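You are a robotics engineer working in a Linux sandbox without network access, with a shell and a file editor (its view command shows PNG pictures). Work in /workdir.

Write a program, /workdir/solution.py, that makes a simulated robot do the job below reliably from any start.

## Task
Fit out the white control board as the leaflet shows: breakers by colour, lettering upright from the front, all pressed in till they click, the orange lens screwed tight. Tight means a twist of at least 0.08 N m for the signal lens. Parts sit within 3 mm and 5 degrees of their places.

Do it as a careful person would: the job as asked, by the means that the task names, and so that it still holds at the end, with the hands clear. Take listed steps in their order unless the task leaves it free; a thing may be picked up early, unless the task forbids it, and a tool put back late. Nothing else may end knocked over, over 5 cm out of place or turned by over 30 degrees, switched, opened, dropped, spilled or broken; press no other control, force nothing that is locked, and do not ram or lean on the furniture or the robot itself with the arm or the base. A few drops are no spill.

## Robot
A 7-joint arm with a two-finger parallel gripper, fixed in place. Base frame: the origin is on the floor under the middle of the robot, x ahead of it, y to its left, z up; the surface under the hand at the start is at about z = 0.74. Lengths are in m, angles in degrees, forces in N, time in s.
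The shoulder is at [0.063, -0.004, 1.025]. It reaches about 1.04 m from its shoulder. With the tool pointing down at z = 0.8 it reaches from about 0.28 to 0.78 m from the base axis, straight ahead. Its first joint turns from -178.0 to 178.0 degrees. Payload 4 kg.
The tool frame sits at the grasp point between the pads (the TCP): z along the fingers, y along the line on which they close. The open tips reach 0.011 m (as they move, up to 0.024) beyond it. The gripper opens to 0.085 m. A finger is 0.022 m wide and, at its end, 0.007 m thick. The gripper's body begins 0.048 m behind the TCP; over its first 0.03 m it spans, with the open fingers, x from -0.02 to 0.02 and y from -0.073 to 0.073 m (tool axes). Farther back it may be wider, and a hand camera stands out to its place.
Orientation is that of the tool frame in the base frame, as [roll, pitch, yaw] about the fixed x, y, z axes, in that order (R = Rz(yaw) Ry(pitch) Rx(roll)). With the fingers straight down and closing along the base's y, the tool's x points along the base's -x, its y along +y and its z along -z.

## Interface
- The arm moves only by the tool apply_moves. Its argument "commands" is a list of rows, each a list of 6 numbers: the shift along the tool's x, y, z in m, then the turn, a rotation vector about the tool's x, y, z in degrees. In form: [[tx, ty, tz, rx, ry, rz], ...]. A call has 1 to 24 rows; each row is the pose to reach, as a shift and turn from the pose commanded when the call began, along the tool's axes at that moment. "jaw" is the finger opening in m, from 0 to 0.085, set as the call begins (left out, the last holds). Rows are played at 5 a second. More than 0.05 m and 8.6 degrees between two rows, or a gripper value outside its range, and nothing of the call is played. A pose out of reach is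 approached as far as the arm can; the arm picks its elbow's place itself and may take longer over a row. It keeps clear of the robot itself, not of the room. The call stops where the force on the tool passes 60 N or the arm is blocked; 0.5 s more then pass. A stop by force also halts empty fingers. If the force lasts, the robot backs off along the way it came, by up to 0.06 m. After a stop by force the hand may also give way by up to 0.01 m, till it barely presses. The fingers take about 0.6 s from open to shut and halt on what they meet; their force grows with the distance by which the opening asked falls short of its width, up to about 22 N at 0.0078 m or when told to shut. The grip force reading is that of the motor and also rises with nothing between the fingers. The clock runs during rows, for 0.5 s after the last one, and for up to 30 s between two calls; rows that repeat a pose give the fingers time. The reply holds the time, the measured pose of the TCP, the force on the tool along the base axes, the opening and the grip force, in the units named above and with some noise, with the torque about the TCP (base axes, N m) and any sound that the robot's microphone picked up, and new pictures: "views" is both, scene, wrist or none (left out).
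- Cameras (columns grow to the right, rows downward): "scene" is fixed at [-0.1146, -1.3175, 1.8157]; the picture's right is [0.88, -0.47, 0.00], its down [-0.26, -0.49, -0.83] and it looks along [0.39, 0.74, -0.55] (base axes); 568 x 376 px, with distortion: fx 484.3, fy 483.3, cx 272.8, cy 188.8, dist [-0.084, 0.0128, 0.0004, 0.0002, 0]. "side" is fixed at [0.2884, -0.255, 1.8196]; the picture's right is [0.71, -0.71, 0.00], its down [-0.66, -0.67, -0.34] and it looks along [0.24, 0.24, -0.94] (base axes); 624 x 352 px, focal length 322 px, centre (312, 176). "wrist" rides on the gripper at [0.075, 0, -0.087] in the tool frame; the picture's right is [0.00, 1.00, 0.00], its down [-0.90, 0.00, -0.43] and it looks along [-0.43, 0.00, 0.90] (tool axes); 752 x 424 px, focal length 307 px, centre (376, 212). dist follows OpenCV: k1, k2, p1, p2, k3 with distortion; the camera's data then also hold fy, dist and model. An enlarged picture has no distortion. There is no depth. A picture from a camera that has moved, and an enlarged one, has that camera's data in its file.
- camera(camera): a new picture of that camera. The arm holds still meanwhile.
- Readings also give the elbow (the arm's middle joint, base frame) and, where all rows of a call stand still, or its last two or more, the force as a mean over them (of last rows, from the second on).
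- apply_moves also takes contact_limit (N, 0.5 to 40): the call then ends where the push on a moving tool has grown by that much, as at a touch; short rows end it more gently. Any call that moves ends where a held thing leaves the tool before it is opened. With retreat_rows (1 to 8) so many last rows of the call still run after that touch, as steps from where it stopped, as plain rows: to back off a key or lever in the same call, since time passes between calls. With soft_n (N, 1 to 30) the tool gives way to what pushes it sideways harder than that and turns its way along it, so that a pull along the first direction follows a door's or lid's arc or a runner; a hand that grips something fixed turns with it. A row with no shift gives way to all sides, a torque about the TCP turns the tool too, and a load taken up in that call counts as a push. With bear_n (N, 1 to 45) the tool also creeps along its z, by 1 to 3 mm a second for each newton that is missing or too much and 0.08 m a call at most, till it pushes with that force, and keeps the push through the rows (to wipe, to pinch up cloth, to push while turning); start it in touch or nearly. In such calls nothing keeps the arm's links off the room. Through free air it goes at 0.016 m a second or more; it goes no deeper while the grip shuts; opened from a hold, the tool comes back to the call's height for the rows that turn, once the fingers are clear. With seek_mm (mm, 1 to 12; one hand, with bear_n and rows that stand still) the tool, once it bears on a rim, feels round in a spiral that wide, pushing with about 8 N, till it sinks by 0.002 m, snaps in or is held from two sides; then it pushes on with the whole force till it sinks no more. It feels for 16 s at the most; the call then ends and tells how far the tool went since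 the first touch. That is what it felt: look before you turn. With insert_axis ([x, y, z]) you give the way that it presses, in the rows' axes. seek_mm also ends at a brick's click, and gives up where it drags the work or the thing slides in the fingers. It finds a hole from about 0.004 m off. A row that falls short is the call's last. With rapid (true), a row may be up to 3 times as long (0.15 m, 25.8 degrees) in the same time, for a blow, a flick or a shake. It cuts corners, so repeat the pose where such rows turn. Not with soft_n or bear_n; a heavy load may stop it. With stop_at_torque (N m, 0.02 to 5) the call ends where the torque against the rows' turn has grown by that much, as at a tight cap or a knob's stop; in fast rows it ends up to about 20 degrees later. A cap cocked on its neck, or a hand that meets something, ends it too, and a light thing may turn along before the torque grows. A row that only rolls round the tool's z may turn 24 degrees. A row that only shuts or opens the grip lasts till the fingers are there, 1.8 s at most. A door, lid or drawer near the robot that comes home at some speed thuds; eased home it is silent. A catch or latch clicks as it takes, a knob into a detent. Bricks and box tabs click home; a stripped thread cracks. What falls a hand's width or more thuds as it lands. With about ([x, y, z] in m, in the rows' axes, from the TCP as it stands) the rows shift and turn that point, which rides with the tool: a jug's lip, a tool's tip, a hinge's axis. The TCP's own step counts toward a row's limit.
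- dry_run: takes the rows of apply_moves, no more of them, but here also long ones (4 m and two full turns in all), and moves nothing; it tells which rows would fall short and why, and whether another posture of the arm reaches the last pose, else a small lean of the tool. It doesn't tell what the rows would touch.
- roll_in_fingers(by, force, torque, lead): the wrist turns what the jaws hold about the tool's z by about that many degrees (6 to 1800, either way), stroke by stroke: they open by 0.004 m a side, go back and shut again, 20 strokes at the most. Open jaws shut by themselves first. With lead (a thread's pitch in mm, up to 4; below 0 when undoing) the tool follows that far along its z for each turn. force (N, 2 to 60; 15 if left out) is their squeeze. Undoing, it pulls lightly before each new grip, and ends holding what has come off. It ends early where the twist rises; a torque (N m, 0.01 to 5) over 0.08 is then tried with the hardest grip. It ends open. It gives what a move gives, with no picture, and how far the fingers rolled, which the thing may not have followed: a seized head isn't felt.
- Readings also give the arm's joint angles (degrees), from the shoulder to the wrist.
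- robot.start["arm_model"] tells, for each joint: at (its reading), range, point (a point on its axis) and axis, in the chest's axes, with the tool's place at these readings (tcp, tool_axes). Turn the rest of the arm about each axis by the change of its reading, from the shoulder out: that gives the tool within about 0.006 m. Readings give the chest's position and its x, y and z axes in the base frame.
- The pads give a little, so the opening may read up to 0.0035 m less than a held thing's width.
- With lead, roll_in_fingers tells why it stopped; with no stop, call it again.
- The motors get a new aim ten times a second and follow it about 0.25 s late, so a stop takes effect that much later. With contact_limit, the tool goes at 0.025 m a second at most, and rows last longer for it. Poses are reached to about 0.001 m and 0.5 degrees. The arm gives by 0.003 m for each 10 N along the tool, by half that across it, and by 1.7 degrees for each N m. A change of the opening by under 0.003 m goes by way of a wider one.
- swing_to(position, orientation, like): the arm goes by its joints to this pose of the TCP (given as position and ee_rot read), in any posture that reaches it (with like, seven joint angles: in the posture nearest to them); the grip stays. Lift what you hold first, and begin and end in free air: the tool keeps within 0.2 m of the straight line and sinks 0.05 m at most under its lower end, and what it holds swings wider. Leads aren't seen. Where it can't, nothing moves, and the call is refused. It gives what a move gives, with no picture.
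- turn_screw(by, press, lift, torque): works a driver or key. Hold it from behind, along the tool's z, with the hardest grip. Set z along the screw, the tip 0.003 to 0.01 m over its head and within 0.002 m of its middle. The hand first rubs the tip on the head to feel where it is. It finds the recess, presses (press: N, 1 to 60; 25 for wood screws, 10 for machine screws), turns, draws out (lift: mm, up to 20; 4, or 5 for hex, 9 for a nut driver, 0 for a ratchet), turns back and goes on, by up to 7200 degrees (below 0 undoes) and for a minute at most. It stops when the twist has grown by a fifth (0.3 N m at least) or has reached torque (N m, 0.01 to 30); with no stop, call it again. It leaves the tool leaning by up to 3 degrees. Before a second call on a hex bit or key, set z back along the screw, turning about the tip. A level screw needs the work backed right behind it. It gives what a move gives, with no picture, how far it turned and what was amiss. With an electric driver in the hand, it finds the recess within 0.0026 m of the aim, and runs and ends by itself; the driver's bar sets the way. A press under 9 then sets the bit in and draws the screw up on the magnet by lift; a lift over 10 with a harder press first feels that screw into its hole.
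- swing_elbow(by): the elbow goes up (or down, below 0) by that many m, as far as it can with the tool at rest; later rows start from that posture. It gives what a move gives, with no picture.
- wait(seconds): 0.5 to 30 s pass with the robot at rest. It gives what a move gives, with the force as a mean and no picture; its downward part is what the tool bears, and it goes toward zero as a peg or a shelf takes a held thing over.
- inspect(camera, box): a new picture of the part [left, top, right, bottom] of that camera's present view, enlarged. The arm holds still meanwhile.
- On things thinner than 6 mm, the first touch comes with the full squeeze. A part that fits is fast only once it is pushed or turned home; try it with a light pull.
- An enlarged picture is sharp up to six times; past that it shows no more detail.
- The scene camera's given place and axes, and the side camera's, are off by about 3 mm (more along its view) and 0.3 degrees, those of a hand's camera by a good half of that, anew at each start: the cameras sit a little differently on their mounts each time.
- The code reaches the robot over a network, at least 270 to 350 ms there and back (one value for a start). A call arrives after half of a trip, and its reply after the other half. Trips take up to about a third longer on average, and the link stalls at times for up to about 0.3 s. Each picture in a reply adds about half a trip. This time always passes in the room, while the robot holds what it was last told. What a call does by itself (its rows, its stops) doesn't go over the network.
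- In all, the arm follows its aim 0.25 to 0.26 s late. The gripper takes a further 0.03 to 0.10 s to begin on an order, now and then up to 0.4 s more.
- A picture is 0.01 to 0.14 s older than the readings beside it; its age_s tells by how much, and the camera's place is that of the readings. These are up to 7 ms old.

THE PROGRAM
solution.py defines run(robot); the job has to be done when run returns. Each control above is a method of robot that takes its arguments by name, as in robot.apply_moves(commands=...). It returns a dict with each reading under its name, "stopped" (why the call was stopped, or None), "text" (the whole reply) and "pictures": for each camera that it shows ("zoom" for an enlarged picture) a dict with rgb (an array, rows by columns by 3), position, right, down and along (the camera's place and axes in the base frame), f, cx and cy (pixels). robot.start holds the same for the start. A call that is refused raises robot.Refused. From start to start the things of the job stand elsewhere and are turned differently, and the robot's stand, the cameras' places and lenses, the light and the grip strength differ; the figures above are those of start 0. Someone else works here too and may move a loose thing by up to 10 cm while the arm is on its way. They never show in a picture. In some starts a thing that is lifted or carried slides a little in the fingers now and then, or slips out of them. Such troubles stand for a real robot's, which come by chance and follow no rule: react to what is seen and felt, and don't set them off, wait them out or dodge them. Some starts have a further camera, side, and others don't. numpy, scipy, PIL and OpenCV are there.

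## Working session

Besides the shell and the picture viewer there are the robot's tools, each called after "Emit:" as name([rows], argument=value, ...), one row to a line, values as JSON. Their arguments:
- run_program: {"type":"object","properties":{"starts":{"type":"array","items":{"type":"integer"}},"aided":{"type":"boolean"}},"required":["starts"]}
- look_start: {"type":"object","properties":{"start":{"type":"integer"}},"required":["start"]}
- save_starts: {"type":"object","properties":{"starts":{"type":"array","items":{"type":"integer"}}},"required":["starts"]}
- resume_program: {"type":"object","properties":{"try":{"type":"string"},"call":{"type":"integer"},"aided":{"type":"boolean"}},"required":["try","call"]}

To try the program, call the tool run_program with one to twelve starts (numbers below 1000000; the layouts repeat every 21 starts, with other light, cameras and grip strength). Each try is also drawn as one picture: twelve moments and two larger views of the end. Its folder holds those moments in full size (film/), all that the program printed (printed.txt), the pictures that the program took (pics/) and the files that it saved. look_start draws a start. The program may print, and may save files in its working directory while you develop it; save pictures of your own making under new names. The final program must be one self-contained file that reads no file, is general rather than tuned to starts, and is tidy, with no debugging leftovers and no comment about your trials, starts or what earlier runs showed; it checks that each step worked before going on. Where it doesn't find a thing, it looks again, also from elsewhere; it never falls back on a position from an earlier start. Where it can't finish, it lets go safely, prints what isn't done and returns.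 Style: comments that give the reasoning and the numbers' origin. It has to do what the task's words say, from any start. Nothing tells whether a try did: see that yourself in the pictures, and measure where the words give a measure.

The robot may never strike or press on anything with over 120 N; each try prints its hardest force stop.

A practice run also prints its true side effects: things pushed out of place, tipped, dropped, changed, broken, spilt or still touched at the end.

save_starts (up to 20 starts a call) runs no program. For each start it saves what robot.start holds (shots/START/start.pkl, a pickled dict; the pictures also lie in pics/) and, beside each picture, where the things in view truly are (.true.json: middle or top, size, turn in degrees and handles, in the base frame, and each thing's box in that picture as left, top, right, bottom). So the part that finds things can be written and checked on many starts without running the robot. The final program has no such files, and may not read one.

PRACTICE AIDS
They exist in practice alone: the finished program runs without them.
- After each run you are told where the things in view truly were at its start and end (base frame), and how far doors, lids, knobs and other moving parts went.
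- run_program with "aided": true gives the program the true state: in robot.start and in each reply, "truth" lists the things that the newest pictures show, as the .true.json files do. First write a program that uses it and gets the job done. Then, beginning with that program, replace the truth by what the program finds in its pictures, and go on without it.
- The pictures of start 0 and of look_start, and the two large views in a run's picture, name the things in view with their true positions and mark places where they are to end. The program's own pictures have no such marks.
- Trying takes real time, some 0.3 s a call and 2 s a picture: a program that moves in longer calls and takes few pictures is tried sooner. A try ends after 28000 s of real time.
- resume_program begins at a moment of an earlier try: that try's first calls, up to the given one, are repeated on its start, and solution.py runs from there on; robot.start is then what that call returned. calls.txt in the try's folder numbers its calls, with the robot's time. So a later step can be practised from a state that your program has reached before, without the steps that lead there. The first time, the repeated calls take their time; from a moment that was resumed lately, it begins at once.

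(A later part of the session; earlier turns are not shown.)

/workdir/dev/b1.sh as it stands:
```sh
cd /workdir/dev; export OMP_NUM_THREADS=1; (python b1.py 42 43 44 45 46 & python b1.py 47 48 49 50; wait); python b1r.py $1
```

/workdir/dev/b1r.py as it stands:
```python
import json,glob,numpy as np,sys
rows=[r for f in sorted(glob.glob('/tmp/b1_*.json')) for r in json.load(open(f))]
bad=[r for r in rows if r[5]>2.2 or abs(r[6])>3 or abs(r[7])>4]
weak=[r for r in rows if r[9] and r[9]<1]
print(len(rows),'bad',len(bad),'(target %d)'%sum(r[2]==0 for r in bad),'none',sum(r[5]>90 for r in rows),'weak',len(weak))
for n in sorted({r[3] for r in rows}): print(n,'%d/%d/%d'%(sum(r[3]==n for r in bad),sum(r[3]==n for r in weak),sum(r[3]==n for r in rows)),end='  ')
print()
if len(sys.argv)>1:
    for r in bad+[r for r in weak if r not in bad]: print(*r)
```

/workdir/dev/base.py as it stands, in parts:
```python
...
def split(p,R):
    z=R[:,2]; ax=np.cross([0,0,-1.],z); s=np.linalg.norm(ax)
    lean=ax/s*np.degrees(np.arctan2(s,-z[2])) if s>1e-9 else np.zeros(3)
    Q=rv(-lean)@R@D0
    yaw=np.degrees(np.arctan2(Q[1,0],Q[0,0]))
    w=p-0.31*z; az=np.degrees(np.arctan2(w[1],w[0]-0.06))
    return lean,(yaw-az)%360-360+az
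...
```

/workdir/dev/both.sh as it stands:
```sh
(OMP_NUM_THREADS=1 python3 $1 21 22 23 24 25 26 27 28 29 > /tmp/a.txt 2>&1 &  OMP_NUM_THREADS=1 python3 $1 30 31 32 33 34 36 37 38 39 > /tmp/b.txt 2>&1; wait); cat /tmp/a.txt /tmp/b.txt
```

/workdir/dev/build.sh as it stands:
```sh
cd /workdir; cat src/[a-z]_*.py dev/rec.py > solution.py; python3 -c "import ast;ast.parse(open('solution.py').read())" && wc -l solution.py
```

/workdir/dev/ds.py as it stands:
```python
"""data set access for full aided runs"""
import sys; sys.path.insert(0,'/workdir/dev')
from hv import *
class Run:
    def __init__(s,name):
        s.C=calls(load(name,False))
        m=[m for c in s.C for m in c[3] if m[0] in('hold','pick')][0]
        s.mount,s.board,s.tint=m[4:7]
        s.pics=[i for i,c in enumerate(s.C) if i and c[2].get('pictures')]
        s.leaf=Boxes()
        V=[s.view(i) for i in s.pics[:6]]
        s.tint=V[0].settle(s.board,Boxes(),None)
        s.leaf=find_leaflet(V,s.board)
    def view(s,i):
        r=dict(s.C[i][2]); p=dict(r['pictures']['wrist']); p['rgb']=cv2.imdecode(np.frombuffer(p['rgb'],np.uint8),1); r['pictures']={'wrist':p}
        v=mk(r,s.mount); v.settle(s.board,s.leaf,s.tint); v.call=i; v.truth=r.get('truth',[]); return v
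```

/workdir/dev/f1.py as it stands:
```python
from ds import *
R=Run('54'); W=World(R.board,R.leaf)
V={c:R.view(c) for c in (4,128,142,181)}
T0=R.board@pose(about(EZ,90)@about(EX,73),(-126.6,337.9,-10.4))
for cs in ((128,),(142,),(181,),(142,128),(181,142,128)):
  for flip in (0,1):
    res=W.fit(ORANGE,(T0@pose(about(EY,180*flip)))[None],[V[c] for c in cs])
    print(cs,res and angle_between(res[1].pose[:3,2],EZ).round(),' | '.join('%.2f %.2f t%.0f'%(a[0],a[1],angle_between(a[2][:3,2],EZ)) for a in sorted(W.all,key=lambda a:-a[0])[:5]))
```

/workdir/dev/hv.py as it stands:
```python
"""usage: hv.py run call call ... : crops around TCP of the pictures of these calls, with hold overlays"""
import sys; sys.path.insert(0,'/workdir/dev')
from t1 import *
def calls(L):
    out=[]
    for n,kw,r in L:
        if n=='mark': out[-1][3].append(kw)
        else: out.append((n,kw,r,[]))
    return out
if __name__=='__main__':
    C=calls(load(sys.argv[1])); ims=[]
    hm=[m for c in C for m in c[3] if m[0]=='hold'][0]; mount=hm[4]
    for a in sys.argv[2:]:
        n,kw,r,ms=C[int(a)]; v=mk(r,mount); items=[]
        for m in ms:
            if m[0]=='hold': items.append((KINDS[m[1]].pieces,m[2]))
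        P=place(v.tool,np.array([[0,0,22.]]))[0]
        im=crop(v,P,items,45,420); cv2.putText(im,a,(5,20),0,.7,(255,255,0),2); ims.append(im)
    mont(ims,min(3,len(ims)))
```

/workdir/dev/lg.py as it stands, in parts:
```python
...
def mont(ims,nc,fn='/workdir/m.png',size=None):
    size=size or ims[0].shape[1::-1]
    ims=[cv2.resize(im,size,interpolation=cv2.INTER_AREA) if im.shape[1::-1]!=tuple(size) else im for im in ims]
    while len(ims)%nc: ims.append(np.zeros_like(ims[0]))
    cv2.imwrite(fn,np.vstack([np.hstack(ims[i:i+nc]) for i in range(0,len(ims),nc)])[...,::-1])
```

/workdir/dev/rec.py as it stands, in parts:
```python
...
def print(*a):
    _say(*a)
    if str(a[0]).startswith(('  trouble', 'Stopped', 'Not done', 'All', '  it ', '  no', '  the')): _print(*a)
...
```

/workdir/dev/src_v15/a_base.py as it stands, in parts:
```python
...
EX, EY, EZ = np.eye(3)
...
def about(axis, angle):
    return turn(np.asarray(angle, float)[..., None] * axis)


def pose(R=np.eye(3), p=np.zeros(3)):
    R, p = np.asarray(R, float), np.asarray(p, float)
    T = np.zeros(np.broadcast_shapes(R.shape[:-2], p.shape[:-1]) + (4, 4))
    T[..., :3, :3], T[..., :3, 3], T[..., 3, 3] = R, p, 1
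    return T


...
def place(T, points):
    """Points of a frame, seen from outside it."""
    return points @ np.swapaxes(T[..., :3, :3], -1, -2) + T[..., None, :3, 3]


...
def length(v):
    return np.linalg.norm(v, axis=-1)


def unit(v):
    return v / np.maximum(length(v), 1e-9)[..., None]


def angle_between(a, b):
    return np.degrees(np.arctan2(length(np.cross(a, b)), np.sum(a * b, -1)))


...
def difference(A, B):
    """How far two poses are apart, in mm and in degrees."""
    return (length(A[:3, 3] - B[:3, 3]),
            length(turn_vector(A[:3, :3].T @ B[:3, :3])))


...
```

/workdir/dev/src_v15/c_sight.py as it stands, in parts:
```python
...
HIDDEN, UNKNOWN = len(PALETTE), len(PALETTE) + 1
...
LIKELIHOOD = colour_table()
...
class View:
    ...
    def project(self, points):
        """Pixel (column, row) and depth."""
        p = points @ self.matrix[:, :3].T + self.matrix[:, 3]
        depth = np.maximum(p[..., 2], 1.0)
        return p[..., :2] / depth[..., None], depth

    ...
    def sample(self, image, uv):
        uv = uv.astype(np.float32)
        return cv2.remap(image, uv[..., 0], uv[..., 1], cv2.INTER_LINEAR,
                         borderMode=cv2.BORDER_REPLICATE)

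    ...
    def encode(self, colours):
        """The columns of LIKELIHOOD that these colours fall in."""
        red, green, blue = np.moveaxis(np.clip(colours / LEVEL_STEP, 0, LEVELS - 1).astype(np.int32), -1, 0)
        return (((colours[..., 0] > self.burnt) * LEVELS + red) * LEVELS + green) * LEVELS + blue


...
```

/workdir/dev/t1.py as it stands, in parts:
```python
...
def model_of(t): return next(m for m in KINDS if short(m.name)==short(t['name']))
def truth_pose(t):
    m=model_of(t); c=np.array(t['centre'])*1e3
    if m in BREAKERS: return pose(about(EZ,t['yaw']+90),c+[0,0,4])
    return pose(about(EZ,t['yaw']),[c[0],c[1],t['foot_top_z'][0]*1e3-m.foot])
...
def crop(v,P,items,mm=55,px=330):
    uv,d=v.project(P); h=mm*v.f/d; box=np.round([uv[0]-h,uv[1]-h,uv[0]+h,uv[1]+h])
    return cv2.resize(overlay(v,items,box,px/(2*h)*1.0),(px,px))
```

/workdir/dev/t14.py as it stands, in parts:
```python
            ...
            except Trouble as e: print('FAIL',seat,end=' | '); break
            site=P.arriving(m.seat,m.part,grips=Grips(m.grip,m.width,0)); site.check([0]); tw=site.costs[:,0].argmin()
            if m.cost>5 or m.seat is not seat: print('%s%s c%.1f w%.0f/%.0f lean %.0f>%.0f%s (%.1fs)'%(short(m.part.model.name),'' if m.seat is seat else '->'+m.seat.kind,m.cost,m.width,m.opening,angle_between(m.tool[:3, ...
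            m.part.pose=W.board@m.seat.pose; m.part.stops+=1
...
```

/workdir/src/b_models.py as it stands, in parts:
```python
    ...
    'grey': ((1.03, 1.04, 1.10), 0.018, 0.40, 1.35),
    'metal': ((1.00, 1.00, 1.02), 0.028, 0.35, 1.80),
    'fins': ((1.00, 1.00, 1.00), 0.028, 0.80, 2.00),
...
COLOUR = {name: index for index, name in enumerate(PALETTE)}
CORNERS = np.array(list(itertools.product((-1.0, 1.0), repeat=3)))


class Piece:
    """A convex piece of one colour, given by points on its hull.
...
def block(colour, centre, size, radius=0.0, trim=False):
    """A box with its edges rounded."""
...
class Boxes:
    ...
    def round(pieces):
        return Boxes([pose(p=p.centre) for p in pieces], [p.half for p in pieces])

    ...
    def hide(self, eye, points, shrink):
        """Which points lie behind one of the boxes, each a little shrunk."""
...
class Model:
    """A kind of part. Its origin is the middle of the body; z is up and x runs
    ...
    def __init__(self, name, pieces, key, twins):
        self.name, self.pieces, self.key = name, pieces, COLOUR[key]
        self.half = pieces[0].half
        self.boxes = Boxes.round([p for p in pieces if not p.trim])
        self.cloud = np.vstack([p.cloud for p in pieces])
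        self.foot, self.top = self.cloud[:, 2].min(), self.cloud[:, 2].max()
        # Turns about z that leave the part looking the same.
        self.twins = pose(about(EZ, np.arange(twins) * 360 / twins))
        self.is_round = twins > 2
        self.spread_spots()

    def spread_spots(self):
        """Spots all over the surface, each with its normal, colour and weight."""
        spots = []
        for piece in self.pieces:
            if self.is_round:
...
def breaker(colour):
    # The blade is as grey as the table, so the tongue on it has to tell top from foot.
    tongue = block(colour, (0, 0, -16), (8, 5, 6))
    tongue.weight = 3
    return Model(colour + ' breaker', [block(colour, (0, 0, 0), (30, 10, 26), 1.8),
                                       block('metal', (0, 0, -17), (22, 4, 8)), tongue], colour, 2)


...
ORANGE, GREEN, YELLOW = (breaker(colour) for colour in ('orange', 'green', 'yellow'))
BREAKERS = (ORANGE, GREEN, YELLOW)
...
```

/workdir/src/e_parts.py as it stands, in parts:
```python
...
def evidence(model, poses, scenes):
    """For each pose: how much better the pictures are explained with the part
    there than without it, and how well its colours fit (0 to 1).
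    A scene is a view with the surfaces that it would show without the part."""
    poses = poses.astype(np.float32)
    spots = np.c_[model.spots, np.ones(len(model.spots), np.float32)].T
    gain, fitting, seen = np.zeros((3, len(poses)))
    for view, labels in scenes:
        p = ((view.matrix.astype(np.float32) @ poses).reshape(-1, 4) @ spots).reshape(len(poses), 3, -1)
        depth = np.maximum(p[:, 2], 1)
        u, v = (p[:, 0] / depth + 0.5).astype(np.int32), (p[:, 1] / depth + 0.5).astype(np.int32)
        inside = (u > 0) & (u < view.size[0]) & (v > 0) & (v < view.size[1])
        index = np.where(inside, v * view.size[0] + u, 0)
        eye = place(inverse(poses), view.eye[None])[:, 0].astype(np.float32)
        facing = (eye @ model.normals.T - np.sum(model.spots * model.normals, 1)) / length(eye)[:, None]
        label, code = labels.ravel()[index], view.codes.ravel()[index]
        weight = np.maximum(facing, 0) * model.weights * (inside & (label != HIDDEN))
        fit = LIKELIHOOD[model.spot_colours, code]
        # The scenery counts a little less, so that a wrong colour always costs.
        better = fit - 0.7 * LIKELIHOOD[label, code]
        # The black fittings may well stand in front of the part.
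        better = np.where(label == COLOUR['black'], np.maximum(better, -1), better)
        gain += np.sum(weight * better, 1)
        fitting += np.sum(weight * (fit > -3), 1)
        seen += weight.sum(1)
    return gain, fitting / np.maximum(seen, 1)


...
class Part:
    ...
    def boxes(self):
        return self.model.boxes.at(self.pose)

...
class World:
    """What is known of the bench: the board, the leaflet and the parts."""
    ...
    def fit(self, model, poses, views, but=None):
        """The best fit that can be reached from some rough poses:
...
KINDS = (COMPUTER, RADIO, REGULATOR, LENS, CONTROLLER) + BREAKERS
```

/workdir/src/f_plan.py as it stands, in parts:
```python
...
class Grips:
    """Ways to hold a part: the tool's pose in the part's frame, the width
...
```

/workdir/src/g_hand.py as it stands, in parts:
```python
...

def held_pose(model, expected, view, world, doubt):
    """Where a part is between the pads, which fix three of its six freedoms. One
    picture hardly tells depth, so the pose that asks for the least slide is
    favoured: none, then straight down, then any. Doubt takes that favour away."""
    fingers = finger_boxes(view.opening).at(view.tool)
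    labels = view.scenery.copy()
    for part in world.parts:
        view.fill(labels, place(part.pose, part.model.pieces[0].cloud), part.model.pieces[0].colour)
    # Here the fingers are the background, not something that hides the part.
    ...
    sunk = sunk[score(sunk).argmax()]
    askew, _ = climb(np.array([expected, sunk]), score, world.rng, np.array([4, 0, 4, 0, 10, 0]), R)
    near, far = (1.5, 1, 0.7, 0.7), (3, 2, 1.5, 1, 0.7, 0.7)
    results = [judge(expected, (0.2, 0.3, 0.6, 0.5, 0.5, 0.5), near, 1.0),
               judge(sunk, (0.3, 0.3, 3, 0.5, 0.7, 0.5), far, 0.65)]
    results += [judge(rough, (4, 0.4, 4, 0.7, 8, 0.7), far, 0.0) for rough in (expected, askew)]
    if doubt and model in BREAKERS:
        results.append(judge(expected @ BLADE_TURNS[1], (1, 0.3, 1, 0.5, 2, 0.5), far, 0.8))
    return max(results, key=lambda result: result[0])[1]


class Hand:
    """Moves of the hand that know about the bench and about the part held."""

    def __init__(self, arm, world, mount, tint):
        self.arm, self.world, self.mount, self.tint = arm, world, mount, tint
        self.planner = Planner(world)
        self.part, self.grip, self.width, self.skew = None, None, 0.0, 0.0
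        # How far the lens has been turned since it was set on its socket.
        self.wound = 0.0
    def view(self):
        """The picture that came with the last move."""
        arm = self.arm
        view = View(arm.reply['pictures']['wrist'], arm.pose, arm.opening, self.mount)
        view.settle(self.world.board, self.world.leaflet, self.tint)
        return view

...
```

```bash
cd /workdir; cat > dev/ed.py <<'E'
def sub(fn,a,b,n=1):
    fn='/workdir/'+fn if not fn.startswith('/') else fn
    s=open(fn).read(); assert s.count(a)>=1,(fn,a); open(fn,'w').write(s.replace(a,b) if n==0 else s.replace(a,b,n))
A,B,C,D,E,F,G,H=['src/'+n for n in ('a_base.py','b_models.py','c_sight.py','d_board.py','e_parts.py','f_plan.py','g_hand.py','h_job.py')]
E
cd dev; python3 - <<'X'
from ed import *
sub(B,'''CORNERS = np.array(list(itertools.product((-1.0, 1.0), repeat=3)))
''','''CORNERS = np.array(list(itertools.product((-1.0, 1.0), repeat=3)))
# Lines of sight from all round, some 10 degrees apart.
SIGHT_LINES = unit(np.array([d for d in itertools.product(range(-4, 5), repeat=3) if np.abs(d).max() == 4]))
''')
sub(B,'''        self.spread_spots()
''','''        self.spread_spots()
        # A breaker's blade and body hide one another; the other parts are convex.
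        self.in_sight = np.ones((len(SIGHT_LINES), len(self.spots)), np.float32)
        if len(self.boxes.poses) > 1:
            self.in_sight -= [self.boxes.hide(200 * eye, self.spots, 0.3) for eye in SIGHT_LINES]
''')
sub(E,'''        weight = np.maximum(facing, 0) * model.weights * (inside & (label != HIDDEN))
''','''        in_sight = model.in_sight[(eye @ SIGHT_LINES.T).argmax(1)]
        weight = np.maximum(facing, 0) * model.weights * in_sight * (inside & (label != HIDDEN))
''')
X
cat >> f1.py <<'E'
ims=[]
for c in (142,181):
    W.fit(ORANGE,T0[None],[V[c]]); rs=sorted(W.all,key=lambda a:-a[0])
    for up in (1,-1):
        r=next(a for a in rs if a[2][2,2]*up>.1)
        ims.append(crop(V[c],r[2][:3,3],[(ORANGE.pieces,r[2])],28,300))
mont(ims,4)
E
python3 f1.py;  time bash b1.sh
```

```text
(128,) 75.0 2.45 0.72 t75 | 2.33 0.66 t72 | 2.20 0.54 t90 | 2.15 0.50 t90 | 2.07 0.61 t86
(128,) 76.0 2.45 0.72 t76 | 2.39 0.62 t90 | 2.16 0.50 t90 | 2.08 0.61 t86 | 1.78 0.50 t105
(142,) 71.0 3.12 0.64 t71 | 3.05 0.46 t90 | 3.03 0.47 t90 | 3.03 0.58 t74 | 3.01 0.58 t73
(142,) 90.0 3.16 0.53 t90 | 3.15 0.53 t90 | 3.14 0.64 t71 | 3.09 0.60 t76 | 3.06 0.60 t73
(181,) 105.0 3.17 0.76 t105 | 2.72 0.66 t67 | 2.46 0.51 t90 | 2.07 0.40 t69 | 1.93 0.54 t90
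(181,) 105.0 3.18 0.76 t105 | 3.17 0.76 t105 | 2.69 0.64 t68 | 2.53 0.60 t90 | 2.51 0.54 t90
(142, 128) 74.0 2.70 0.64 t74 | 2.69 0.62 t76 | 2.68 0.62 t73 | 2.66 0.61 t73 | 2.64 0.61 t73
(142, 128) 72.0 2.70 0.64 t72 | 2.68 0.62 t75 | 2.68 0.62 t73 | 2.63 0.60 t73 | 2.32 0.49 t70
(181, 142, 128) 106.0 2.59 0.60 t106 | 2.50 0.57 t73 | 2.46 0.55 t74 | 2.46 0.56 t73 | 2.36 0.50 t71
(181, 142, 128) 106.0 2.63 0.63 t106 | 2.54 0.58 t105 | 2.52 0.58 t73 | 2.50 0.57 t73 | 2.34 0.53 t112
345 bad 21 (target 11) none 2 weak 1
G 11/0/75  O 6/0/57  Y 0/0/74  com 0/0/8  con 3/1/49  len 0/0/28  rad 1/0/14  reg 0/0/40  
real	0m52.359s
user	1m34.143s
sys	0m0.777s
```

View /workdir/m.png

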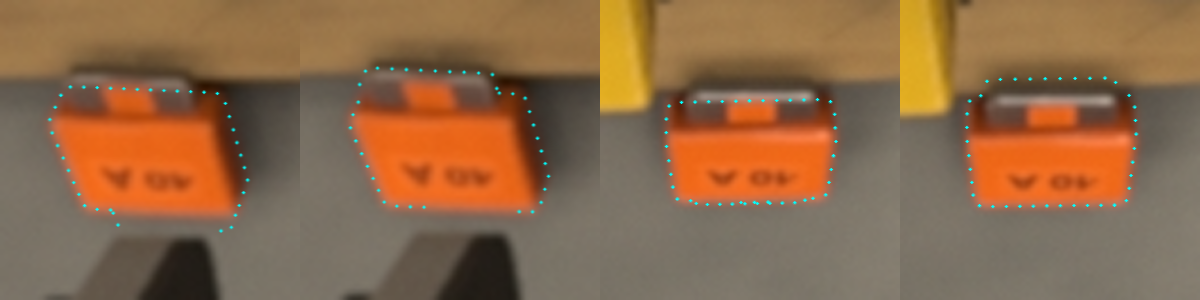

